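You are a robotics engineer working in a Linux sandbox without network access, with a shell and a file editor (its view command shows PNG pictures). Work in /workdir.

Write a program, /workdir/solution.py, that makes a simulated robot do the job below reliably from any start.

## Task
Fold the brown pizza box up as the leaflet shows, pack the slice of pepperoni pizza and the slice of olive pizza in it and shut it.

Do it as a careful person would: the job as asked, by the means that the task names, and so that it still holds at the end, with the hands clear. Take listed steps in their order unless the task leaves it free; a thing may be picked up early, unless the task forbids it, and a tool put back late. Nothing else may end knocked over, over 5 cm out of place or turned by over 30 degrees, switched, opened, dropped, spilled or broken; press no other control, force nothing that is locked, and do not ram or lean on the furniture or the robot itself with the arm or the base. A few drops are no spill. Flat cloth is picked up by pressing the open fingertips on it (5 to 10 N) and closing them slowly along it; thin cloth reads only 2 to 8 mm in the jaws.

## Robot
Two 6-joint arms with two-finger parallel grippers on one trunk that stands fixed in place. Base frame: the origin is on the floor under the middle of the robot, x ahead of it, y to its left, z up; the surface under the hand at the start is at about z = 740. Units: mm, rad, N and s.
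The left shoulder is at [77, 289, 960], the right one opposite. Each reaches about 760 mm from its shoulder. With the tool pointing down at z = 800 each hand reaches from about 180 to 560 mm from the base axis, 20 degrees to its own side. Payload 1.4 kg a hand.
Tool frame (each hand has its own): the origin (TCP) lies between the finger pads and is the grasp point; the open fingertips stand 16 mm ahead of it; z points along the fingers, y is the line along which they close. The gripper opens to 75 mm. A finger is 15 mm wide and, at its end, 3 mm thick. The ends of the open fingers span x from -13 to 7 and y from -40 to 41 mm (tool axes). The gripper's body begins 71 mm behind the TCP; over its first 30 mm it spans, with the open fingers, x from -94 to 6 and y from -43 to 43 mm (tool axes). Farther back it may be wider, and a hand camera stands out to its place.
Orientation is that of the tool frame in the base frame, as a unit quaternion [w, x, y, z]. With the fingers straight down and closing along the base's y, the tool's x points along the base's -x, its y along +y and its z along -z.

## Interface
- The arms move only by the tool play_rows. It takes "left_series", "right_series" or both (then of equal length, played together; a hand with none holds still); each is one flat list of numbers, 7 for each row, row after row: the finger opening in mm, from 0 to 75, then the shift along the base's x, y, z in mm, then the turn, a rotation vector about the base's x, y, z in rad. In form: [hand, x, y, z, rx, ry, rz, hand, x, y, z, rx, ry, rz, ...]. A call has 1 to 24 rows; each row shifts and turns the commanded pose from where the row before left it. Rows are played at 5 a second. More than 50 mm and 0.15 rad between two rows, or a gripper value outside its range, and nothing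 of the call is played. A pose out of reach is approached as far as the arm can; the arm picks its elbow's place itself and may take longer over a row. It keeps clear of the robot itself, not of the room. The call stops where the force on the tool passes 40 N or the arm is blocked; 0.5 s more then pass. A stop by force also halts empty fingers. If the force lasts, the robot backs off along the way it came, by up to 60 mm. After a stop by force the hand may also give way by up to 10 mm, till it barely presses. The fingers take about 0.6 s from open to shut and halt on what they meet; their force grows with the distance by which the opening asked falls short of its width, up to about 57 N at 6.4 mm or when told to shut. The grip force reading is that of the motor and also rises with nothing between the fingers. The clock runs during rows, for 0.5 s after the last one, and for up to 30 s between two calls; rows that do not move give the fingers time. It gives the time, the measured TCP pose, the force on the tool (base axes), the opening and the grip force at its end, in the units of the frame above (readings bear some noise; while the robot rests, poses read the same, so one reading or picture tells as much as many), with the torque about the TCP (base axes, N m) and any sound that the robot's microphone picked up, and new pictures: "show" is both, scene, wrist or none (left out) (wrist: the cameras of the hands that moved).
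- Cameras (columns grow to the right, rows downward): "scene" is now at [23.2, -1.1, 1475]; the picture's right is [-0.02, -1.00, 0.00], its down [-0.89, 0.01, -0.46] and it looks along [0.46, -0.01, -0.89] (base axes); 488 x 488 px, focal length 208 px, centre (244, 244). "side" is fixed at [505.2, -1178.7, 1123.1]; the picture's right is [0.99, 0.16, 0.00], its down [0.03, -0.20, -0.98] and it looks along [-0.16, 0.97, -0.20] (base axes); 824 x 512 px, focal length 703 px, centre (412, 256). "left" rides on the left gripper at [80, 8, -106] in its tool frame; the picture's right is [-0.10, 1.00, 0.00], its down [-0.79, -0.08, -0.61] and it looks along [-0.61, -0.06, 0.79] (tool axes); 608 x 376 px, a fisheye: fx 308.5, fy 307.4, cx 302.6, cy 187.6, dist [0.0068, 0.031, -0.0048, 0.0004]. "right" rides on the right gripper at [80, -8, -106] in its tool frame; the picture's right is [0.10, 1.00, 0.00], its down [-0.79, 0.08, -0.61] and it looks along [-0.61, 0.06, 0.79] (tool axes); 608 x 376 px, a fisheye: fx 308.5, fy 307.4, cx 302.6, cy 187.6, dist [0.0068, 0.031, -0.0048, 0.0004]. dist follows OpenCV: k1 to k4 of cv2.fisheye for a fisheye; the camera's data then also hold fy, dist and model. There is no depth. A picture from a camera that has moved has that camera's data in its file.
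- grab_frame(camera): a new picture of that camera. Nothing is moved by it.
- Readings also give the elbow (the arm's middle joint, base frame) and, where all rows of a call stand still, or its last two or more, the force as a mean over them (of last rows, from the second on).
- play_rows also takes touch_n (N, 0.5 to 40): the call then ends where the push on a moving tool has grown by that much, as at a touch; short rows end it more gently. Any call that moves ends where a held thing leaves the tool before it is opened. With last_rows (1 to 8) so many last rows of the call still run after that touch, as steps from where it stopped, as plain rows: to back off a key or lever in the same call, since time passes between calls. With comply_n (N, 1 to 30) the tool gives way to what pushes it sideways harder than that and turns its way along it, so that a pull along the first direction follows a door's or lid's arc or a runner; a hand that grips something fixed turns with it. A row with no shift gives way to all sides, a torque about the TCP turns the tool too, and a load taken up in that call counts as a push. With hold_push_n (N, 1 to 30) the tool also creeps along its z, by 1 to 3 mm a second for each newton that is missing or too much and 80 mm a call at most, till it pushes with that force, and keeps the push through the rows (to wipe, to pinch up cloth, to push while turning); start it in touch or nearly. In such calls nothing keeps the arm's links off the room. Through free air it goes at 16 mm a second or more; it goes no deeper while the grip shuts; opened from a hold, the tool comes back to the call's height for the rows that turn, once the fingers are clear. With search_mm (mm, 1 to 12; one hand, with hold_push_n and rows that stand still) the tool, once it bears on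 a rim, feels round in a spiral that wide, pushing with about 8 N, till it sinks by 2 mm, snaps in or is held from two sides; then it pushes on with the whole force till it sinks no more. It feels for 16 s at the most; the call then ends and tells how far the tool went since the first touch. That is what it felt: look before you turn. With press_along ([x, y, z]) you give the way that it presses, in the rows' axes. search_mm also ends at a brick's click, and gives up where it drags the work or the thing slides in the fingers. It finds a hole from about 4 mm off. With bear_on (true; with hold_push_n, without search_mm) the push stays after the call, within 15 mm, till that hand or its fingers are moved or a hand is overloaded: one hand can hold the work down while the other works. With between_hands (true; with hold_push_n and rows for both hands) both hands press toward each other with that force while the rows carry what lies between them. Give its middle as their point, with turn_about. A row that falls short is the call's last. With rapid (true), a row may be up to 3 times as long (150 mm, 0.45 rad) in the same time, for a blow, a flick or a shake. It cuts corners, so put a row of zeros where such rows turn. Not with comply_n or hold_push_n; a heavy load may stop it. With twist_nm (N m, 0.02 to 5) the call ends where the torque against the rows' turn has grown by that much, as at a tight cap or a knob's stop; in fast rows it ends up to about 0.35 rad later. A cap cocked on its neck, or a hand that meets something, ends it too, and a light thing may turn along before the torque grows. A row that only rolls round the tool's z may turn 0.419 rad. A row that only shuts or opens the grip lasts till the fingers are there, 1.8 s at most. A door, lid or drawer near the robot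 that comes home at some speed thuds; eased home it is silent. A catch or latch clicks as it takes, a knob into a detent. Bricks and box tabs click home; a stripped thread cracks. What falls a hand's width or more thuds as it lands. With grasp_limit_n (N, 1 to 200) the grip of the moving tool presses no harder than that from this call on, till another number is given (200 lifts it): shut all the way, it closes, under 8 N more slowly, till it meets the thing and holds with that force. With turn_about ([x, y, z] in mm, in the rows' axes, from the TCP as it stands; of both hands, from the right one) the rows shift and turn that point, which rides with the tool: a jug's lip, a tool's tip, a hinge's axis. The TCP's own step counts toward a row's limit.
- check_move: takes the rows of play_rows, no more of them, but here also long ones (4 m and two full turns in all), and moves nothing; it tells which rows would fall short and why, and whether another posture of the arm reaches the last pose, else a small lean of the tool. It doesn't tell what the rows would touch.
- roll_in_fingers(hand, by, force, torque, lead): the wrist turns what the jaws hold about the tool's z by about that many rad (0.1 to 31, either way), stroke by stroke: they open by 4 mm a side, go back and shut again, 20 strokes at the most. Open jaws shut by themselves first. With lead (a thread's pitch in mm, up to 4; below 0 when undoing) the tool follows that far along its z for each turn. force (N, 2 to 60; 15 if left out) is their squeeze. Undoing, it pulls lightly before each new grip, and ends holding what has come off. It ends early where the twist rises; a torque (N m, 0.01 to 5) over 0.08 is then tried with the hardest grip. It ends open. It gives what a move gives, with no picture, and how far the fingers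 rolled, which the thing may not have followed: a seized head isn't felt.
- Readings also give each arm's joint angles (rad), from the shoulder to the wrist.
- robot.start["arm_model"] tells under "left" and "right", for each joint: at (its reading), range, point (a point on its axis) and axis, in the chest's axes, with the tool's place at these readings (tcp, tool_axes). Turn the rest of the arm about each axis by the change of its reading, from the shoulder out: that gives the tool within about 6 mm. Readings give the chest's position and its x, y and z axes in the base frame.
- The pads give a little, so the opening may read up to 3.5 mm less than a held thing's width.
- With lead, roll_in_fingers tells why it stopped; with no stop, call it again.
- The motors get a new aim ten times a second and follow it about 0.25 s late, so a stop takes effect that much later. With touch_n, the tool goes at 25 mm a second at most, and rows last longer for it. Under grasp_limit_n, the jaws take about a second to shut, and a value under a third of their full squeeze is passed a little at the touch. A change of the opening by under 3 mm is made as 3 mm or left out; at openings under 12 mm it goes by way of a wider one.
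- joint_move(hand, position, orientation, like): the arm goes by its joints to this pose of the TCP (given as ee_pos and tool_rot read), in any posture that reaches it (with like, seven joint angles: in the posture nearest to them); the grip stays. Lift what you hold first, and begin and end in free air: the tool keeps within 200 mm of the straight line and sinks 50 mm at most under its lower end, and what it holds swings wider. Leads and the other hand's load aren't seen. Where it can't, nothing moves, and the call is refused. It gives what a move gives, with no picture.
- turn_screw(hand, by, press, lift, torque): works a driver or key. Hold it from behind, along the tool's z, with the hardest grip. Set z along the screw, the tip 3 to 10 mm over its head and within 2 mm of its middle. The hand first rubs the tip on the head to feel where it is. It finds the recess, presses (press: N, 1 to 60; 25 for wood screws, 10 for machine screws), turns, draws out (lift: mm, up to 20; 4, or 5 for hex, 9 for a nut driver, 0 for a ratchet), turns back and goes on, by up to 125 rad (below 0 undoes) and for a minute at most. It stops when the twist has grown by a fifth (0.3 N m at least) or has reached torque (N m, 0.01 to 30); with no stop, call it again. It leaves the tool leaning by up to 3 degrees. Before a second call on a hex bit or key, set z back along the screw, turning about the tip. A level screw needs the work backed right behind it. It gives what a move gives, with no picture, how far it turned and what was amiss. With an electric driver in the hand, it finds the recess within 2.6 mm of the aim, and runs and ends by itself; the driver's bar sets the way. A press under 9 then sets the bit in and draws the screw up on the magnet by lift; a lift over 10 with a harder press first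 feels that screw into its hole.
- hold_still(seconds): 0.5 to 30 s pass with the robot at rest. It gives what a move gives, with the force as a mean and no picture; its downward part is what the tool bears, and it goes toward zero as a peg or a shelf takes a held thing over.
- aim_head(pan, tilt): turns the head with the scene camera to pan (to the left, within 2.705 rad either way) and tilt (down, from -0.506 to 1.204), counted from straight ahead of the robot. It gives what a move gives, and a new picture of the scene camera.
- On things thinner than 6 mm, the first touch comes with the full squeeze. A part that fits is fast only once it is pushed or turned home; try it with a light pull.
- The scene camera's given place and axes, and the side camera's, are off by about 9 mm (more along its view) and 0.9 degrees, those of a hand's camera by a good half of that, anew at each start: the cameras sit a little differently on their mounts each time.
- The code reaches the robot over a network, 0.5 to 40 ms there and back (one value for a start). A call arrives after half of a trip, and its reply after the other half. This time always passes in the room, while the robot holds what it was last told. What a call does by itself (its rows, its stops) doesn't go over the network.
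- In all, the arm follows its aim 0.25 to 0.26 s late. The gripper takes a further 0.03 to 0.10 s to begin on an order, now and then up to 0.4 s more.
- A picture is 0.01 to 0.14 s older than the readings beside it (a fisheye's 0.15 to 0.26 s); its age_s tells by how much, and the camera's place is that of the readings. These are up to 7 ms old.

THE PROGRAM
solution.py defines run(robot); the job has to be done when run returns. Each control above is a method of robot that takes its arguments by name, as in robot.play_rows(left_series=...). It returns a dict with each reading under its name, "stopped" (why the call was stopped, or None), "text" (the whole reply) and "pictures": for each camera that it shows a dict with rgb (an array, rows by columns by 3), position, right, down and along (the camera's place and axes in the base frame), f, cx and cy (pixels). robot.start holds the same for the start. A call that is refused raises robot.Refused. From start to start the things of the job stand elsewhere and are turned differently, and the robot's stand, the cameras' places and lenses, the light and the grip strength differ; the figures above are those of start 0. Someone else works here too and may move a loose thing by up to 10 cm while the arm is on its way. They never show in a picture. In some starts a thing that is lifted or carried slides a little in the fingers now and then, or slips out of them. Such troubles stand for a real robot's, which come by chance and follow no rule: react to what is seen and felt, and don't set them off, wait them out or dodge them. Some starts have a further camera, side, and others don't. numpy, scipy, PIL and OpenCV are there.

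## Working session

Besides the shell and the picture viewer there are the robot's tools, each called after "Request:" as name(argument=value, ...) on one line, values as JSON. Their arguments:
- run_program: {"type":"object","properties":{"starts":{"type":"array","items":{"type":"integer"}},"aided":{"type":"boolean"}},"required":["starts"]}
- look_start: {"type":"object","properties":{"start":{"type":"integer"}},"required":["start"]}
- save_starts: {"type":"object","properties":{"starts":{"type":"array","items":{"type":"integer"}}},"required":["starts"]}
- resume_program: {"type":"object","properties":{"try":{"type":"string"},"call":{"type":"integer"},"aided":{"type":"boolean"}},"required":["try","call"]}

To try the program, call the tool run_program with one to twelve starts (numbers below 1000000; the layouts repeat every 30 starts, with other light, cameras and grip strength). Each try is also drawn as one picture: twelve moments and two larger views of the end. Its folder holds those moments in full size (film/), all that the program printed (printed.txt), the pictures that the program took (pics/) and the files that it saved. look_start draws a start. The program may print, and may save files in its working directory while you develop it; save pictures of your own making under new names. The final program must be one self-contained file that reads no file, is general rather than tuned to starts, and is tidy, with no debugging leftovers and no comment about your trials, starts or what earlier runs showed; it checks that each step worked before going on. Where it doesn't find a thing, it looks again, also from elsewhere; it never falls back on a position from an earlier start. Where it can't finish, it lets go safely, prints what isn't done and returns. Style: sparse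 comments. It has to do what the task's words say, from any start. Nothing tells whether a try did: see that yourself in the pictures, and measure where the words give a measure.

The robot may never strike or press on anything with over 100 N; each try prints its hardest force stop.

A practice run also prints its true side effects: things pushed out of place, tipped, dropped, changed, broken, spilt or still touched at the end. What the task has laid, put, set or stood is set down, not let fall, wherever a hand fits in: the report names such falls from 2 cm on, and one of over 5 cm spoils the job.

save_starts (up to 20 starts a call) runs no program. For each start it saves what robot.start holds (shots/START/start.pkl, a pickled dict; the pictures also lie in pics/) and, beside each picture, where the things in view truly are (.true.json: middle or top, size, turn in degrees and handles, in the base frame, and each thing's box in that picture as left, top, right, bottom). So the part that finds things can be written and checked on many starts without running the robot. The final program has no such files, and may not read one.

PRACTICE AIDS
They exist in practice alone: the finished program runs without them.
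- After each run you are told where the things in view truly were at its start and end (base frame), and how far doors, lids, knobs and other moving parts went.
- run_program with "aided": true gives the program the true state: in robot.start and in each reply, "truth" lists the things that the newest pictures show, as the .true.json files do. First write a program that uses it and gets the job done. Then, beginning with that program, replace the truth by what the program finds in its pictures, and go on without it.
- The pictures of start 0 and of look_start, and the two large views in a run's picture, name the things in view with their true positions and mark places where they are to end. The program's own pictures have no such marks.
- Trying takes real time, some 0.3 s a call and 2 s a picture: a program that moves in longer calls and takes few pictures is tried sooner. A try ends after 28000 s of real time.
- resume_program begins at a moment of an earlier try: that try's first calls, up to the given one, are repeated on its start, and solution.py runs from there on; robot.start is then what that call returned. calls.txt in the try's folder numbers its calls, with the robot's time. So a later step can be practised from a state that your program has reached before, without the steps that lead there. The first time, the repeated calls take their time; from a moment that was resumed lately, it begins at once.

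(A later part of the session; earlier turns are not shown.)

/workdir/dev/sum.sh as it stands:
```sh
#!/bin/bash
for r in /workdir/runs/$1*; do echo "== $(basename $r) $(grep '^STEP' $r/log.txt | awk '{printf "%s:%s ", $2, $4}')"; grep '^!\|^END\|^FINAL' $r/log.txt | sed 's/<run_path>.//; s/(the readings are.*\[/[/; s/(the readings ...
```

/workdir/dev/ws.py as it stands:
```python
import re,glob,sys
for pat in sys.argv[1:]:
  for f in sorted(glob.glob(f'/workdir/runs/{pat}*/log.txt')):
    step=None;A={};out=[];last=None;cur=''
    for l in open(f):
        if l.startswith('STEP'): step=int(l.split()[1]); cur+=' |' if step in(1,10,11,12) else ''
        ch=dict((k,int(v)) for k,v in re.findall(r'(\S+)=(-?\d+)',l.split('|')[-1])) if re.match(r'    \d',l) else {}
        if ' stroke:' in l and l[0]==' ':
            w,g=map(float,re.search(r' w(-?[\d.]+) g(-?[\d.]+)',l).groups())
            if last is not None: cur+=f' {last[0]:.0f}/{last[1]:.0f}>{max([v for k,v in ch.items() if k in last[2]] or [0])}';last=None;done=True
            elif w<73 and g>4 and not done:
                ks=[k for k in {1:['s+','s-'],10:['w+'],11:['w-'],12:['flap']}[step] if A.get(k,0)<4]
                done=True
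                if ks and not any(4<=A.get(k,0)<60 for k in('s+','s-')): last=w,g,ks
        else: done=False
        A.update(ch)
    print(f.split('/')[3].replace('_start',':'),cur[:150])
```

```bash
cd /workdir; dev/sum.sh 104 120 9 | grep -v "^==.*xx" | sed 's/^\(== [^ ]*\) .* \(1[45]:[0-9]*\) $/\1 \2/'; python3 dev/ws.py 104
```

```text
== 104_start222 0:0 1:45 2:487 3:504 4:537 5:569 6:586 7:622 8:726 9:738 10:740 
! 78 FAILED the crease doesn't take raise_side:2709 crease:2108
! 104 FAILED the crease doesn't take raise_side:2709 crease:2108
! 140 FAILED the crease doesn't take raise_side:2709 crease:2108
! 165 FAILED the crease doesn't take raise_side:2709 crease:2108
! 204 FAILED the crease doesn't take raise_side:2709 crease:2108
! 281 FAILED the crease doesn't take raise_side:2709 crease:2108
! 311 row 4 (left hand): F at 40 N 
END 954 Failed("raise the lid's wings") []
FINAL s+=90 fe+=90 be+=90 s-=89 fe-=90 be-=90 front=91 top=90 inner=90 w+=0 back=-0 lid=0 flap=0 w-=0
== 104_start223 15:705
! 113 FAILED the crease doesn't take raise_side:2709 crease:2108
! 582 FAILED the slice has moved pack:2458 serve:2484 take:2505 sight:2466
END done 754 1618.4
FINAL s-=90 s+=90 fe+=90 be+=89 fe-=90 be-=89 front=91 top=90 inner=89 w+=90 w-=93 flap=85 back=88 lid=95
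== 104_start224 0:0 1:49 
! 76 FAILED the crease doesn't take raise_side:2709 crease:2108
! 105 row 8 (left hand): F at 40 N 
! 107 FAILED row 8 (left hand): the force on the too raise_side:2709 crease:2113 stroke:2151 play:2787 play:1160
! 139 FAILED the crease doesn't take raise_side:2709 crease:2108
! 166 row 3 (left hand): F at 40 N 
! 168 FAILED row 3 (left hand): the force on the too raise_side:2709 crease:2113 stroke:2151 play:2787 play:1160
! 196 row 4 (left hand): F at 40 N 
END 474 Failed('raise the side walls') []
FINAL s+=2 front=0 top=-0 back=-0 lid=0 flap=0 be+=0 w+=0 s-=0 fe-=0 be-=0 w-=0
== 104_start225 0:0 1:48 
! 71 FAILED the crease doesn't take raise_side:2709 crease:2108
! 99 FAILED the crease doesn't take raise_side:2709 crease:2108
! 179 FAILED the crease doesn't take raise_side:2709 crease:2108
! 239 FAILED the crease doesn't take raise_side:2709 crease:2108
END 403 Failed('raise the side walls') []
FINAL s+=0 front=0 back=0 lid=-0 flap=0 be+=0 w+=0 s-=0 fe-=0 be-=0 w-=0
== 104_start226 15:817
! 78 FAILED the crease doesn't take raise_side:2709 crease:2108
! 454 FAILED the crease doesn't take crease:2108
! 485 FAILED the crease doesn't take crease:2108
! 509 FAILED the crease doesn't take crease:2108
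! 548 FAILED the crease doesn't take crease:2108
! 687 right hand out of reach, approached as far as the arm can row 1 (row 1: the arm would meet the robot's body; short
! 690 right hand out of reach, approached as far as the arm can row 1 (row 1: the arm would meet the robot's body; short
END done 866 1882.7
FINAL s+=90 fe+=90 be+=89 s-=90 fe-=90 be-=89 back=88 front=90 top=90 inner=90 w+=91 w-=92 flap=85 lid=95
== 104_start227 15:997
! 134 FAILED the crease doesn't take raise_side:2709 crease:2108
! 175 FAILED the crease doesn't take raise_side:2709 crease:2108
! 214 FAILED the crease doesn't take raise_side:2709 crease:2108
! 269 row 18 (left hand): F at 40 N 
! 271 FAILED row 18 (left hand): the force on the to raise_side:2709 crease:2113 stroke:2151 play:2787 play:1160
! 699 FAILED the crease doesn't take crease:2108
END done 1069 2336.3
FINAL s+=90 fe+=90 be+=90 s-=90 fe-=90 be-=90 front=90 top=90 inner=89 w+=90 w-=92 flap=86 back=88 lid=94
== 104_start228 0:0 1:45 
! 88 row 5 (left hand): F at 40 N 
! 90 FAILED row 5 (left hand): the force on the too raise_side:2709 crease:2113 stroke:2165 play:2787 play:1160
! 117 row 5 (left hand): F at 40 N 
! 119 FAILED row 5 (left hand): the force on the too raise_side:2709 crease:2113 stroke:2165 play:2787 play:1160
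! 175 FAILED the crease doesn't take raise_side:2709 crease:2108
! 203 FAILED the crease doesn't take raise_side:2709 crease:2108
! 234 FAILED the crease doesn't take raise_side:2709 crease:2108
END 405 Failed('raise the side walls') []
FINAL s-=75 fe-=-1 be-=-3 s+=0
== 104_start229 15:768
! 74 row 15 (left hand): F at 40 N 
! 76 FAILED row 15 (left hand): the force on the to raise_side:2709 crease:2113 stroke:2151 play:2787 play:1160
! 171 FAILED the crease doesn't take raise_side:2709 crease:2108
! 200 FAILED the crease doesn't take raise_side:2709 crease:2108
! 528 FAILED the crease doesn't take crease:2108
END done 834 1757.2
FINAL s-=90 fe-=90 be-=89 s+=89 fe+=90 be+=89 front=91 top=90 inner=89 w+=94 w-=90 flap=85 back=88 lid=95
== 104_start230 15:929
! 70 FAILED the crease doesn't take raise_side:2709 crease:2108
! 154 FAILED the crease doesn't take raise_side:2709 crease:2108
! 184 FAILED the crease doesn't take raise_side:2709 crease:2108
! 210 FAILED the crease doesn't take raise_side:2709 crease:2108
! 241 FAILED the crease doesn't take raise_side:2709 crease:2108
! 571 FAILED the crease doesn't take crease:2108
! 603 FAILED the crease doesn't take crease:2108
END done 993 2165.0
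FINAL s-=90 s+=90 fe+=90 be+=89 fe-=90 be-=89 front=90 top=90 inner=89 w+=90 w-=93 flap=85 back=88 lid=95
== 104_start231 15:709
END done 755 1592.6
FINAL s+=89 s-=88 fe+=90 fe-=90 be+=90 be-=90 front=91 top=90 inner=89 w+=90 w-=93 flap=86 back=88 lid=94
== 104_start232 15:613
! 557 FAILED the slice has moved pack:2458 serve:2484 take:2505 sight:2466
END done 667 1459.5
FINAL s+=90 fe+=90 be+=89 s-=88 fe-=90 be-=89 front=91 top=91 inner=88 w+=91 w-=92 flap=86 back=88 lid=94
== 104_start233 0:0 1:48 2:203 3:218 4:247 5:278 6:297 7:317 8:399 9:410 10:412 
! 439 FAILED the crease doesn't take crease:2108
! 501 FAILED the crease doesn't take crease:2108
! 544 FAILED the crease doesn't take crease:2108
! 616 FAILED the crease doesn't take crease:2108
END 616 Failed("raise the lid's wings") []
FINAL s+=90 fe+=90 be+=86 s-=89 fe-=90 be-=89 front=91 top=90 inner=90 w+=0 back=-0 lid=0 flap=0 w-=0
104:222  | 57/7>0 56/14>0 55/11>0 55/10>0 54/5>0 54/6>0 55/10>0 54/6>0 55/10>0 57/10>0 60/8>0 57/11>0 57/11>9 29/5>0 | 58/10>0 58/10>0 58/12>0 57/13>0 58/12>0
104:223  | 59/20>13 58/13>0 57/10>0 57/7>0 58/10>40 | 60/8>0 57/10>48 | 61/12>48 | 58/10>48
104:224  | 55/6>0 56/10>0 56/16>1 57/10>0 58/11>0 57/13>0 57/7>0 57/9>0 57/10>0 55/8>2 56/17>0 50/4>0 56/16>0 57/10>0 57/8>0 56/7>0 56/16>0 57/7>0 57/9>0 57/6
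104:225  | 56/7>0 57/9>0 57/10>0 57/7>0 56/6>0 56/6>0 56/10>0 57/7>0 57/10>0 56/9>0 56/9>0 59/8>0 57/8>0 57/6>0 57/9>0 58/8>0 56/6>0 56/5>0 56/15>0 56/15>0 56
104:226  | 61/8>0 62/11>0 57/9>0 58/11>10 28/5>0 | 61/12>0 60/10>0 60/10>0 58/10>0 60/9>0 60/12>0 60/10>0 57/9>0 60/7>0 61/8>0 58/8>0 60/7>0 60/10>14 | 60/10>
104:227  | 59/6>4 56/11>14 | 60/12>0 60/7>0 60/8>0 | 60/6>18 | 58/8>47
104:228  | 58/11>40 57/9>0 57/12>0 57/8>0 56/14>0 57/9>0 54/7>0 58/7>0 57/8>0 57/8>0 56/8>0 57/10>0 55/10>0 59/5>0 57/10>0 56/10>0
104:229  | 60/10>40 57/7>0 55/11>0 56/17>0 56/6>0 57/10>0 57/10>0 | 56/9>0 59/8>0 60/11>0 56/10>49 | 62/12>18 | 61/10>50
104:230  | 56/13>0 57/6>0 57/8>0 56/7>10 57/9>0 58/9>0 55/8>0 57/8>0 57/10>0 57/8>0 58/9>0 58/8>0 56/13>0 55/11>0 58/8>0 57/10>0 60/8>6 | 61/9>0 58/7>0 60/13>
104:231  | 56/10>38 59/12>41 | 58/11>9 | 62/10>54 | 55/10>46
104:232  | 58/13>11 58/9>12 | 60/9>13 | 59/13>49 | 62/11>51
104:233  | 58/9>9 29/5>0 59/12>11 | 63/8>0 58/10>0 60/11>0 59/13>0 61/8>0 61/9>0 60/11>0 61/9>0 61/10>0 57/8>0 61/7>0 61/8>0 59/8>0 59/8>0 56/8>0 58/13>0
```

```bash
cd /workdir && ls . src dev old exp && wc -l src/* && grep -n "def " src/g_job.py
```

```text
.:
dev
exp
old
pics
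runs
shots
solution.py
src
start0

dev:
__pycache__
all0.png
all1.png
an1.py
an2.py
an3.py
an4.py
an5.py
an6.py
cams.py
cr.py
dbg25.png
dbg26.png
dry.py
ev.py
final.sh
geo.py
harness.py
kin.py
last.sh
lay.py
ld.py
lg.sh
lint.py
log.sh
log2.sh
m.png
mk.sh
mont.py
o.png
ortho.py
ortho2.py
pnp25.pkl
pnp26.pkl
probe.pkl
roll.py
sl0.py
sl1.py
sub.py
sum.sh
sv.py
t1.py
t2.py
t3.py
t4.py
t5.py
t6.py
t7.py
tr.py
tr2.txt
tr3.txt
trb.py
ts.py
vis0.py
worlds.pkl
worlds2.pkl
wrapl.py
ws.py
ws2.py

exp:
e1.py
e10.py
e11.py
e12.py
e13.py
e14.py
e15.py
e16.py
e17.py
e18.py
e19.py
e2.py
e20.py
e21.py
e22.py
e23.py
e24.py
e25.py
e26.py
e27.py
e28.py
e29.py
e3.py
e30.py
e31.py
e32.py
e33.py
e34.py
e35.py
e36.py
e37.py
e38.py
e39.py
e4.py
e5.py
e6.py
e7.py
e8.py
e9.py
f1.py
f2.py
f3.py
f4.py
f5.py
f6.py
f7.py
p1.py
qc.py
s1.py
w1.py
w2.py

old:
final1.py
src1
v1
v2
v3
v4
v5
v6
v7
v8

src:
a_geo.py
b_arm.py
c_find.py
c_track.py
d_rig.py
e_moves.py
f_plan.py
g_job.py
z_run.py
   287 src/a_geo.py
   155 src/b_arm.py
   196 src/c_find.py
   406 src/c_track.py
   212 src/d_rig.py
   434 src/e_moves.py
   150 src/f_plan.py
   878 src/g_job.py
    10 src/z_run.py
  2728 total
17:def room_in_box(places):
22:def fingers_fit(place):
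27:def free_berths(taken):
43:    def __init__(self, robot):
48:    def track(self, view, hinges=(), held=False):
51:    def still_picture(self, arm):
56:    def box_picture(self, arm):
67:    def glance(self, arm, *hinges, held=False):
70:    def look(self, arm, *hinges):
81:    def viewpoint(self, arm, spot, place=None, unlike=(), distances=(110, 160)):
95:    def inspect(self, arm, spot, *hinges):
107:    def turned_out(self, arm, hoped, *feared):
119:    def hand_for(self, place):
122:    def overview(self):
135:    def find_again(self):
146:    def survey(self):
171:    def note_surroundings(self, views):
176:    def check_surroundings(self, views):
181:    def prepare(self, *roles, enough=-7, **options):
195:    def carry(self, arm, way, path):
219:    def pinch(self, arm, way, wall, height, held=False):
239:    def crease(self, hinge, length, top, enough):
263:    def stroke(self, arm, way, length, angle, top, effort):
265:        def put(*where, rows=1, step=30, **forces):
319:    def hold_down(self, arm, way):
329:    def fold_ear(self, hinge, enough):
360:    def fold_front(self):
383:    def bear_down(self, holder, *force, rows=8):
386:    def lift_front(self, arm, holder, way):
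407:    def right_front(self, arm, holder, way, front, top, inner):
417:    def bend_front(self, arm, holder, way, hold, top, inner):
447:    def roll_front(self, arm, way, inner):
457:    def seat_tabs(self, arm, way):
470:    def rock_tabs(self, arm, way):
485:    def latch(self):
501:    def raise_back(self):
529:    def floor_at(self, place):
534:    def slice_picture(self, arm):
544:    def spot_slices(self, arm, kinds, near, span):
555:    def find_slices(self):
577:    def pack(self):
606:    def sight(self, arm, kind, place, floor):
614:    def check_hold(self, arm, way, kind):
624:    def serve(self, arm, way, kind, seen):
644:    def take(self, arm, way, kind, place):
666:    def lay(self, arm, way, place):
678:    def rake(self, kind, place):
708:    def shut(self):
729:    def covered(self, arm):
735:    def lower_lid(self, arm, tucker, way, tuck):
756:    def tuck_flap(self, arm, tucker, way, tuck):
779:    def press_lid(self, tucker, tuck):
789:    def let_go(self):
809:    def achieve(self, tries, step, *details):
826:    def trying(self):
834:    def report(self, trouble):
839:    def finish(self):
847:    def make_room(self):
851:    def raise_side(self):
858:    def check_ears(self):
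864:    def steps(self):
```

```bash
cd /workdir && cat src/g_job.py | sed -n 1,520p
```

```text
KINDS = "pepperoni", "olive"
SLICE_RIM = np.vstack([np.linspace((0, -49.5, 0), (side * 31.4, 44.4, 0), 12) for side in (1, -1)]
                      + [grid(range(-20, 21, 10), [49], [0])])
SIDES, FRONT_EARS, BACK_EARS, WINGS = (
    [(name, 1), (name, -1)] for name in ("side", "front ear", "back ear", "wing"))
FRONT = "front", "top", "inner"
ROLLED = dict.fromkeys((*FRONT, *SIDES, *FRONT_EARS), (90, 0))
UNROLLED = [{**dict(zip(FRONT, folds)), **dict.fromkeys(SIDES, (76, 3)),
             **dict.fromkeys(FRONT_EARS, (86, 7))}
            for folds in ([(46, 9), (45, 12), (52, 12)], [(45, 9), (38, 12), (5, 8)],
                          [(38, 10), (4, 5), (2, 3)], [(0, 0)] * 3)]
SHUT = {"back": (88, 1), "lid": (94, 3), "flap": (85, 0), **dict.fromkeys(WINGS, (93, 0))}
OPEN = [{"back": (back, 8), "lid": (lid, 8), "flap": (flap, 9)} for back, lid, flap in (
    (52, 55, 28), (52, 55, 58), (38, 42, 50), (42, 22, 58), (42, 2, 58), (18, 0, 58))]


def room_in_box(places):
    """How far slices at these places in the box keep from where the wings and the flap go."""
    return (vec(79, 80) - np.abs(placed(places, SLICE_RIM)[..., :2] - vec(0, 2))).min((-1, -2))


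def fingers_fit(place):
    """Whether the open fingers find room beside a slice at that place in the box."""
    return np.abs(placed(place, grid((-42, 42), (-10, 30), [0]))[:, :2]).max() < 84


def free_berths(taken):
    """The best place in the box for each turn of a slice, beside one that is or will be there."""
    berths = []
    for angle in rad(np.arange(0, 360, 30)):
        places = grid(*[np.arange(-48, 49, 6)] * 2, [angle])
        opposite = places * vec(-1, -1, 1) + np.pi * Z
        others = placed(opposite if taken is None else taken[None], SLICE_RIM)
        between = norm(placed(places, SLICE_RIM)[:, :, None] - others[:, None], axis=-1).min((1, 2))
        room = np.minimum(room_in_box(places), between - 11)
        berths.append((places[room.argmax()], room.max()))
    return [(place, room) for place, room in berths if room > 1]


class Job(Rig):
    """The steps of the job; each looks first, acts, and tells whether it has worked."""

    def __init__(self, robot):
        super().__init__(robot)
        self.planner, self.lowered = Planner(self), False
        self.walls, self.laid, self.slices, self.board, self.leaflet = [], set(), {}, None, None

    def track(self, view, hinges=(), held=False):
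        return self.box.locate(view, hinges, held) > 0.3

    def still_picture(self, arm):
        arm.wait(2)
        self.play()
        return self.picture(arm.side)

    def box_picture(self, arm):
        """A hand's picture, in which other things of the card's colour are marked, too."""
        view = self.still_picture(arm)
        board = grid((-82, 0, 82), range(-132, 133, 66), (0, 22))
        view.paint(view.free, placed(self.board, board), 0)
        if arm.load:
            (p, r), grip = arm.pose(), arm.load[0]
            rim = np.vstack([SLICE_RIM * vec(1.3, 1.2, 1) + height * Z for height in (-8, 24)])
            view.paint(view.free, p + (rim - grip.p) @ grip.r @ r.T, 0)
        return view

    def glance(self, arm, *hinges, held=False):
        return self.track(self.box_picture(arm), hinges, held)

    def look(self, arm, *hinges):
        """Check on the box; where the picture shows too little of it, also from elsewhere."""
        before, posture, opening = self.box.place, arm.q_plan, arm.opening
        if not self.glance(arm, *hinges):
            self.inspect(arm, within(before, arm.pose()[0]) * vec(0.7, 0.7, 0) + 20 * Z, *hinges)
        if apart(before, self.box.place) > 40:
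            raise Failed("the box has moved")
        if arm.q_plan is not posture:
            arm.grip(opening)
            self.travel(arm, posture)

    def viewpoint(self, arm, spot, place=None, unlike=(), distances=(110, 160)):
        """Bring a hand's camera over a spot, in a posture near the present one or unlike some."""
        ways = Viewer.ways(spot, distances)
        marks, q = self.planner.rate(arm, ways, self.box.place if place is None else place)
        marks += np.minimum(self.room(arm, q[:, 0]), 0) * 3
        if len(unlike):
            marks += 12 * np.min([norm((q[:, 0] - old) * vec(1, 1, 1, 1, 2, 0.6), axis=1)
                                  for old in unlike], 0)
        else:
            marks -= 3 * norm(q[:, 0] - arm.q, axis=1)
        if marks.max() < -60:
            raise OutOfReach(f"the {arm.side} camera can't get near")
        self.visit(arm, ways[marks.argmax()].pose, place)

    def inspect(self, arm, spot, *hinges):
        tried = []
        for _ in range(3):
            if arm.load:
                arm.shift(40 * Z, step=14)
            else:
                self.viewpoint(arm, spot, unlike=tried)
            if self.glance(arm, *hinges):
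                return
            tried.append(arm.q)
        raise Failed("the box can't be made out")

    def turned_out(self, arm, hoped, *feared):
        """Look whether the box has the folds hoped for."""
        tried = []
        self.box.loosen(3)
        for _ in range(4):
            self.viewpoint(arm, vec(0, -40, 35), unlike=tried)
            state = self.box.recognise(self.box_picture(arm), (hoped, *feared), len(tried) < 2)
            if state:
                return state is hoped
            tried.append(arm.q)
        raise Failed("the box can't be made out")

    def hand_for(self, place):
        return min(self.arms.values(), key=lambda arm: norm(arm.chain.foot[:2] - place[:2]))

    def overview(self):
        """A scene picture with the arms out of the way, and the box's place in it."""
        for arm in self.arms.values():
            self.park(arm)
        for pan, tilt in ((0.4, 1.1), (-0.4, 1.1), (0, 0.9), (0, 1.1)):
            scene = self.picture("scene")
            place, mark = find_box(scene, self.box.folds)
            if mark > 0.33:
                return scene, vec(*place[:2], wrap(place[2]))
            with suppress(self.robot.Refused, AttributeError):
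                self.robot.aim_head(pan=pan, tilt=tilt)
        raise Failed("the box isn't in sight")

    def find_again(self):
        self.box.loosen(8)
        arm = self.hand_for(self.box.place)
        try:
            self.park(self.other(arm))
            self.inspect(arm, 20 * Z)
        except Failed:
            self.box.x[:3] = self.overview()[1]
            self.box.loosen(15)
            self.inspect(self.hand_for(self.box.place), 20 * Z)

    def survey(self):
        """Find the things, and learn each arm's errors from how its camera sees the flat blank."""
        self.box = Tracker(self.arms)
        scene, first = self.overview()
        self.box.x[:3] = first
        self.box.update(scene, first)
        self.note_surroundings([scene])
        views = []
        for arm in sorted(self.arms.values(), key=lambda arm: -arm.sign * first[1]):
            tried = []
            spots = sorted(grid([0], (-110, -30, 50, 130, 210), [0]),
                           key=lambda spot: norm(placed(first, spot[None]) - arm.chain.foot))
            for spot in (spots[0], spots[3], spots[1], spots[2], spots[0], spots[1]):
                with suppress(OutOfReach):
                    self.viewpoint(arm, spot, unlike=tried,
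                                   distances=(90, 140) if tried else (190,))
                    view = self.box_picture(arm)
                    self.box.see_fingertips(view)
                    views += [view] * self.box.calibrate(view, 48 if tried else 98)
                    tried.append(arm.q)
            self.park(arm)
        scene, last = self.overview()
        self.note_surroundings([scene, *views])
        return len(views) > 6 and apart(last, self.box.place) < 12

    def note_surroundings(self, views):
        self.board, self.leaflet = None, None
        self.check_surroundings(views)
        self.edge = find_table_edge(views[0], self.box.place)

    def check_surroundings(self, views):
        self.board = find_board(views[0], self.box.frames(), self.board)[0]
        self.leaflet = find_leaflet(views, self.leaflet)[0]
        self.things = [leaflet_block(self.leaflet), *board_blocks(self.board)]

    def prepare(self, *roles, enough=-7, **options):
        """Choose the hands and ways for a step, and first slide the box to where they reach."""
        self.check_surroundings([self.picture("scene")])
        for _ in range(4):
            _, arms, ways, carry = self.planner.choose(roles, self.walls, enough, **options)
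            if not arms:
                break
            if not carry:
                self.park(self.other(arms[-1]))
                return *arms, *ways
            self.carry(*carry)
            enough -= 8
        raise OutOfReach("the hands find no room")

    def carry(self, arm, way, path):
        self.park(self.other(arm))
        if self.walls:
            height = 29 if self.slices else 14
            rest = self.pinch(arm, way, way.wall, height)
            hold = way.pose(height + 2)
        else:
            self.visit(arm, way.pose(72))
            self.look(arm)
            self.move(arm, way.pose(12), step=12)
            self.move(arm, way.pose(2, -8 * Z), rows=7)
            ahead = unit(vec(*(path[-1] - path[0])[:2], 0)) @ turn(Z, path[0, 2])
            hold = way.pose(2, 2.5 * ahead - 8 * Z)
        for place in path[1:]:
            self.move(arm, hold, place, step=10)
        self.settle(arm, 3)
        self.box.x[:3] = path[-1]
        self.box.loosen(5 if self.walls else 20)
        arm.withdraw(62, max(arm.opening, 45))
        if self.walls:
            self.box.expect(way.wall, rest, 5)
        if not self.glance(arm):
            self.find_again()

    def pinch(self, arm, way, wall, height, held=False):
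        self.visit(arm, way.pose(72, 45, wall=wall, aside=6))
        if held:
            self.glance(arm, held=True)
        else:
            self.look(arm)
        aside = 0 if wall == "front" else 24 * np.cos(rad(self.box.angle(wall)))
        self.move(arm, way.pose(66, 45, wall=wall, aside=aside))
        self.settle(arm, 2.5)
        self.move(arm, way.pose(height, 45, wall=wall, aside=aside / 2), step=10)
        self.settle(arm)
        self.move(arm, way.pose(height, wall=wall), rows=5)
        self.clench(arm, 8)
        arm.wait(2)
        self.play(grasp_limit_n=30)
        rest = self.box.angle(wall)
        self.box.loosen(4)
        self.box.expect(wall, 88, 3)
        return rest

    def crease(self, hinge, length, top, enough):
        arm, way = self.prepare(Creaser.ways(hinge))
        self.visit(arm, way.pose(0, 75, 22, 75))
        angles = []
        for _ in range(9):
            views = way.views()
            marks, _ = self.planner.rate(arm, views, self.box.place)
            self.move(arm, views[marks.argmax()].pose, step=15)
            self.look(arm, *{hinge} - self.box.fixed)
            angle = self.box.angle(hinge)
            if angle > enough:
                return True
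            in_vain = sum(angle < earlier + 1.5 for earlier in angles)
            if in_vain > 2:
                raise Failed("the crease doesn't take")
            if self.planner.rate(arm, [way], self.box.place)[0][0] < -30 - way.cost:
                break
            angles.append(angle)
            angle *= angle > (20 if in_vain else 12)
            reached = self.stroke(arm, way, length, angle, top, 0 if angle else 3 + in_vain)
            self.box.expect(hinge, 0.58 * (reached - 16), 12)
            self.box.loosen(4)
        return False

    def stroke(self, arm, way, length, angle, top, effort):
        """Roll the panel up by its gripped edge or, once it is steep, sweep it over."""
        def put(*where, rows=1, step=30, **forces):
            self.move(arm, way.pose(*where, **forces), rows=rows, step=step)

        out, up = length * upward(angle)[1:]
        back, start, lean = min(70 - out, 44 if top < 160 else 48), 5.5 if angle < 4 else 1, 0
        put(start, 75, back, 62)
        put(start, 75, back, 16, step=10)
        self.settle(arm)
        put(start, 75, back, 7, step=6)
        put(start, 75, back, 5 if angle < 4 else 3, press=18, share=0, rows=3)
        width, reached = back + out, angle
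        if angle < 30:
            for i, opening in enumerate(np.arange(72, width - 17, -3)):
                put(start * max(0.4, 1 - i / 11), max(opening, width - 2), back - min(i + 1, 2),
                    opening=opening, press=18, share=0, rows=1 + (opening < width + 4))
            self.play(grasp_limit_n=9)
            width, back = arm.width, np.clip(arm.width + 1 - out, back - 10, back + 5)
        elif angle < 45:
            put(0, width, back, press=23, rows=3)
            self.play(grasp_limit_n=9)
        if angle < 45:
            put(0, width, back, opening=width - 9, press=23 + 1.3 * effort, pull=2 + effort)
            arm.wait(1 if effort else 3)
            while lean < 31 and reached < 100:
                reached += 6 if effort and reached < 24 else 3
                _, x, z = back * Y + length * upward(reached)
                width = np.sqrt(max(x * x + z * z - up * up, 100))
                lean = deg(np.arctan2(z, x) - np.arctan2(up, width))
                extra = np.interp(lean, [12, 20], [effort, 0])
                put(-lean, width - 1, back, opening=width - 8, press=23 + 1.3 * extra,
                    roll=min(270, lean * 15), pull=3 + extra)
            self.play(grasp_limit_n=max(16, 10 + 3 * effort) if angle < 20 else 11)
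        if reached - lean > 36 and back > 33:
            top = top if back > 43 else min(top, 132)
            for reached in (*np.arange(reached + 8, top, 8), top):
                reach = min(0.62 * length, 0.545 * back / np.sin(rad(max(reached, 92) - 33)))
                touch = back * Y + reach * upward(reached)
                _, x, z = touch - 2 * upward(reached + 90) - CARD / 2 * Z
                over = reached > 115
                lean = min(33, lean + 8, deg(np.arctan2(z, x)) if over else 33)
                width = max((np.hypot(x, z) - 2) * over,
                            (back * Y + length * upward(reached)) @ upward(lean))
                put(-lean, min(width, 75), back, press=np.interp(reached, [130, 170], [23, 18]),
                    roll=np.interp(reached, [100, 160], [250, -60]), pull=3)
            arm.wait(2)
            self.play(grasp_limit_n=14)
            put(-lean, arm.width, back, press=11, rows=2)
            put(-25, back + 5, back, press=13, roll=100, rows=6)
            put(-12, 72, back, press=12, rows=3)
        arm.line(opening=75, rows=3)
        arm.withdraw(22)
        put(0, 75, back, 66, step=15)
        return reached

    def hold_down(self, arm, way):
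        self.visit(arm, way.pose(60))
        self.clench(arm)
        self.move(arm, way.pose(16), step=15)
        self.move(arm, way.pose(5), step=5)
        self.move(arm, way.pose(1, 4), rows=4)
        self.move(arm, way.pose(0, 20))
        self.play()
        self.box.loosen(1.5)

    def fold_ear(self, hinge, enough):
        side, root = PANELS[hinge][:2]
        spots = [(0, -40), (0, 40),
                 *grid((-60, 0, 60), (170, 240, -175)[:2 + (self.box.angle("front") < 10)])]
        arm, holder, way, hold = self.prepare(
            Sweeper.ways(hinge, self.box.folds), Presser.ways(spots, root), enough=-16)
        self.hold_down(holder, hold)
        self.visit(arm, way.hover(-12).off(15 * Z, 75))
        self.look(arm, side, hinge)
        way.frame, start = panel_frames(None, self.box.folds)[side], self.box.angle(hinge) - 12
        self.move(arm, way.hover(start))
        self.clench(arm)
        self.move(arm, way.pose(start).off(6 * hinge[1] * X), step=10)
        self.settle(arm, 2.5)
        for angle in np.linspace(start, EAR_FOLD, 18):
            self.move(arm, way.pose(angle, np.interp(angle - start, [10, 26], [0, 1.4])))
        arm.wait(2)
        self.play()
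        for angle in np.linspace(EAR_FOLD - 20, 80, 4):
            self.move(arm, way.pose(angle, 0))
        self.play()
        for hand in (arm, holder):
            hand.withdraw(0)
            hand.shift(72 * Z, step=20)
        self.box.expect(hinge, 84, 10)
        self.box.expect(side, self.box.angle(side) - 4, 5)
        self.box.loosen(2)
        self.park(holder)
        self.inspect(arm, root * vec(0.6, 1, 0) + 20 * Z, side, hinge)
        return self.box.angle(hinge) > enough

    def fold_front(self):
        arm, holder, way, hold = self.prepare(Roller.ways(), SideHolder.ways(),
                                              enough=-14, moving="front")
        front, top, inner = (self.box.angle(hinge) for hinge in FRONT)
        self.pinch(holder, hold, SIDES[0], 8)
        holder.withdraw(65, 35)
        self.box.expect(SIDES[0], 77, 3)
        self.pinch(holder, hold, SIDES[1], 8)
        self.inspect(arm, vec(0, -120, 0))
        with self.trying():
            if front < 25:
                self.lift_front(arm, holder, way)
            else:
                self.right_front(arm, holder, way, front, top, inner)
            self.bend_front(arm, holder, way, hold, max(top, 9), max(inner, 6))
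            self.roll_front(arm, way, max(inner, 16))
            self.seat_tabs(arm, way)
            self.park(arm)
            holder.withdraw(65, 35)
            self.play()
        self.park(arm)
        return self.turned_out(holder, ROLLED, *UNROLLED)

    def bear_down(self, holder, *force, rows=8):
        holder.line(push=turn(Z, self.box.place[2]) @ force, rows=rows)

    def lift_front(self, arm, holder, way):
        """Tip the box, so that the shut fingers get under its front edge, and raise that."""
        home = holder.pose()[0] - 1.5 * Z
        holder.shift(20 * Z, push=0.5 * Z, step=6)
        self.settle(holder)
        self.visit(arm, way.under(-212, 55))
        self.clench(arm)
        for y, z in ((-203, 7), (-199, 4)):
            self.move(arm, way.under(y, z), step=8)
            self.settle(arm, 1)
        self.move(arm, way.under(-186, 5, Y), step=4)
        self.move(arm, way.under(-181, 11, (0, 1.5, 0.5)), rows=3)
        self.play()
        holder.line(home, push=-Z, rows=5)
        self.bear_down(holder, 0, -1, -20)
        self.move(arm, way.under(-183, 13, (0, 2.5, 2)), rows=5)
        arm.wait(6)
        for angle in range(10, 91, 5):
            self.move(arm, way.raising(angle))
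        self.play()

    def right_front(self, arm, holder, way, front, top, inner):
        """Stand a front wall up again that has sprung back."""
        first = way.rolling(top - 10, inner, 32, -36, 0, 48, front - 10)
        self.visit(arm, first.off(60 * upward(54, -1)))
        self.bear_down(holder, 0, -1, -20)
        self.move(arm, first, step=8)
        for angle in np.linspace(front, 90.5, 10):
            self.move(arm, way.rolling(top + 5, inner + 5, 32, -36, 2.3, 48, angle), step=8)
        self.play()

    def bend_front(self, arm, holder, way, hold, top, inner):
        """Bend the inner wall over the first ear, and hold it while the holder changes sides."""
        for hinge, angle in zip((*FRONT, *FRONT_EARS), (89, top, inner, 90, 90)):
            self.box.expect(hinge, angle, 3 + top / 10)
        self.box.x[:2] -= 0.6 * holder.lag()[:2]
        self.box.loosen(4)
        if self.glance(arm, "front", held=True) and self.box.angle("front") < 70:
            raise Failed("the front wall stayed down")
        if top < 15:
            self.move(arm, way.rolling(10, 7, 33, -32, 3.5, 48), rows=8)
        self.bear_down(holder, 0, -3, -20)
        for angle in (15, 25, 35, 45):
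            self.move(arm, way.rolling(max(angle, top), max(inner, 13), 32, -38, 5, 48), rows=3)
        self.play(grasp_limit_n=25)
        self.move(arm, way.bent(max(inner, 16)), rows=4)
        self.bear_down(holder, 0, 0, -10, rows=4)
        self.play()
        holder.withdraw(65, 35)
        self.play()
        for hinge, angle in zip(("top", "inner", *SIDES, *FRONT_EARS),
                                (60, max(inner, 13), 80, 86, 107, 95)):
            self.box.expect(hinge, angle, 4)
        self.box.loosen(2)
        self.pinch(holder, hold, SIDES[0], 8, held=True)
        holder.line(holder.pose()[0] - 2 * Z)
        self.bear_down(holder, 0, -3, -20)
        for hinge, angle in zip(("top", SIDES[0], FRONT_EARS[0]), (73, 90, 90)):
            self.box.expect(hinge, angle, 3)
        self.glance(arm, held=True)

    def roll_front(self, arm, way, inner):
        self.move(arm, way.bent(inner, 1), rows=8)
        arm.wait(2)
        self.play()
        self.move(arm, way.rolled(54 + inner), rows=8)
        for angle in np.linspace(64 + inner, 160, 9):
            self.move(arm, way.rolled(angle), rows=3)
            arm.wait(1)
        self.play(grasp_limit_n=25)

    def seat_tabs(self, arm, way):
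        """Squeeze the inner wall against the ears; the inner finger rises to let the tabs slide."""
        for enough in (10.5, 10.5, 10.5, 11.5, 12.5, 14):
            self.move(arm, way.squeezing(3, arm.width + 3), rows=3)
            for share in np.linspace(0.2, 1, 5):
                self.move(arm, way.squeezing(3 - 7 * share, arm.width * (1 - share)), rows=2)
                arm.wait(2)
            self.play(grasp_limit_n=40)
            if arm.width < enough and self.rock_tabs(arm, way):
                break
        arm.withdraw(62, 35)
        self.play(grasp_limit_n=20)

    def rock_tabs(self, arm, way):
        """Rock the tabs into their slots; tells whether the wall stays doubled."""
        for lean, limit, force in ((5, 40, 14), (-3, 20, 1), (6, 20, 16), (-3, 12, 1),
                                   (6, 12, 13), (5, 7, 8)):
            self.move(arm, way.squeezing(lean, 0, force), rows=4)
            arm.wait(3)
            self.play(grasp_limit_n=limit)
            if self.clicks > 1:
                return True
        arm.line(push=np.zeros(3), rows=2)
        arm.grip(24, 18)
        self.play()
        self.clench(arm, 8)
        return arm.width < 13

    def latch(self):
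        arm, way = self.prepare(Latcher.ways())
        self.visit(arm, way.ridge(35).off(0, 75))
        self.look(arm)
        self.clench(arm)
        self.move(arm, way.ridge(15))
        self.settle(arm, 1)
        self.move(arm, way.ridge(1), step=5)
        self.move(arm, way.ridge(0, 22), rows=12)
        arm.wait(2)
        self.play()
        arm.withdraw(40)
        self.play()
        self.box.loosen(2)
        return self.clicks > 1

    def raise_back(self):
        holds = [way for way in Presser.ways(grid((-40, 0, 40), (-20, 15)), 15 * Y)
                 if way.clears_walls()]
        arm, holder, way, hold = self.prepare(Hoister.ways(WINGS), holds, enough=-10, moving="back")
        self.inspect(holder, 20 * Z, *{"back"} - self.box.fixed)
        self.hold_down(holder, hold)
        wing, start = self.pinch(arm, way, way.wall, 14), self.box.angle("back")
        self.box.expect("back", start + 8, 8)
        for angle in np.linspace(start, way.top, 16):
            self.move(arm, way.raised(angle, 3.5))
        arm.wait(3)
        self.play()
        for angle in np.linspace(way.top, 20, 10):
            self.move(arm, way.raised(angle))
        arm.withdraw(50, 30)
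        self.play()
        holder.withdraw(0)
        holder.shift(72 * Z, step=20)
        self.box.expect(way.wall, wing, 3)
        self.box.expect("back", 20, 8)
```

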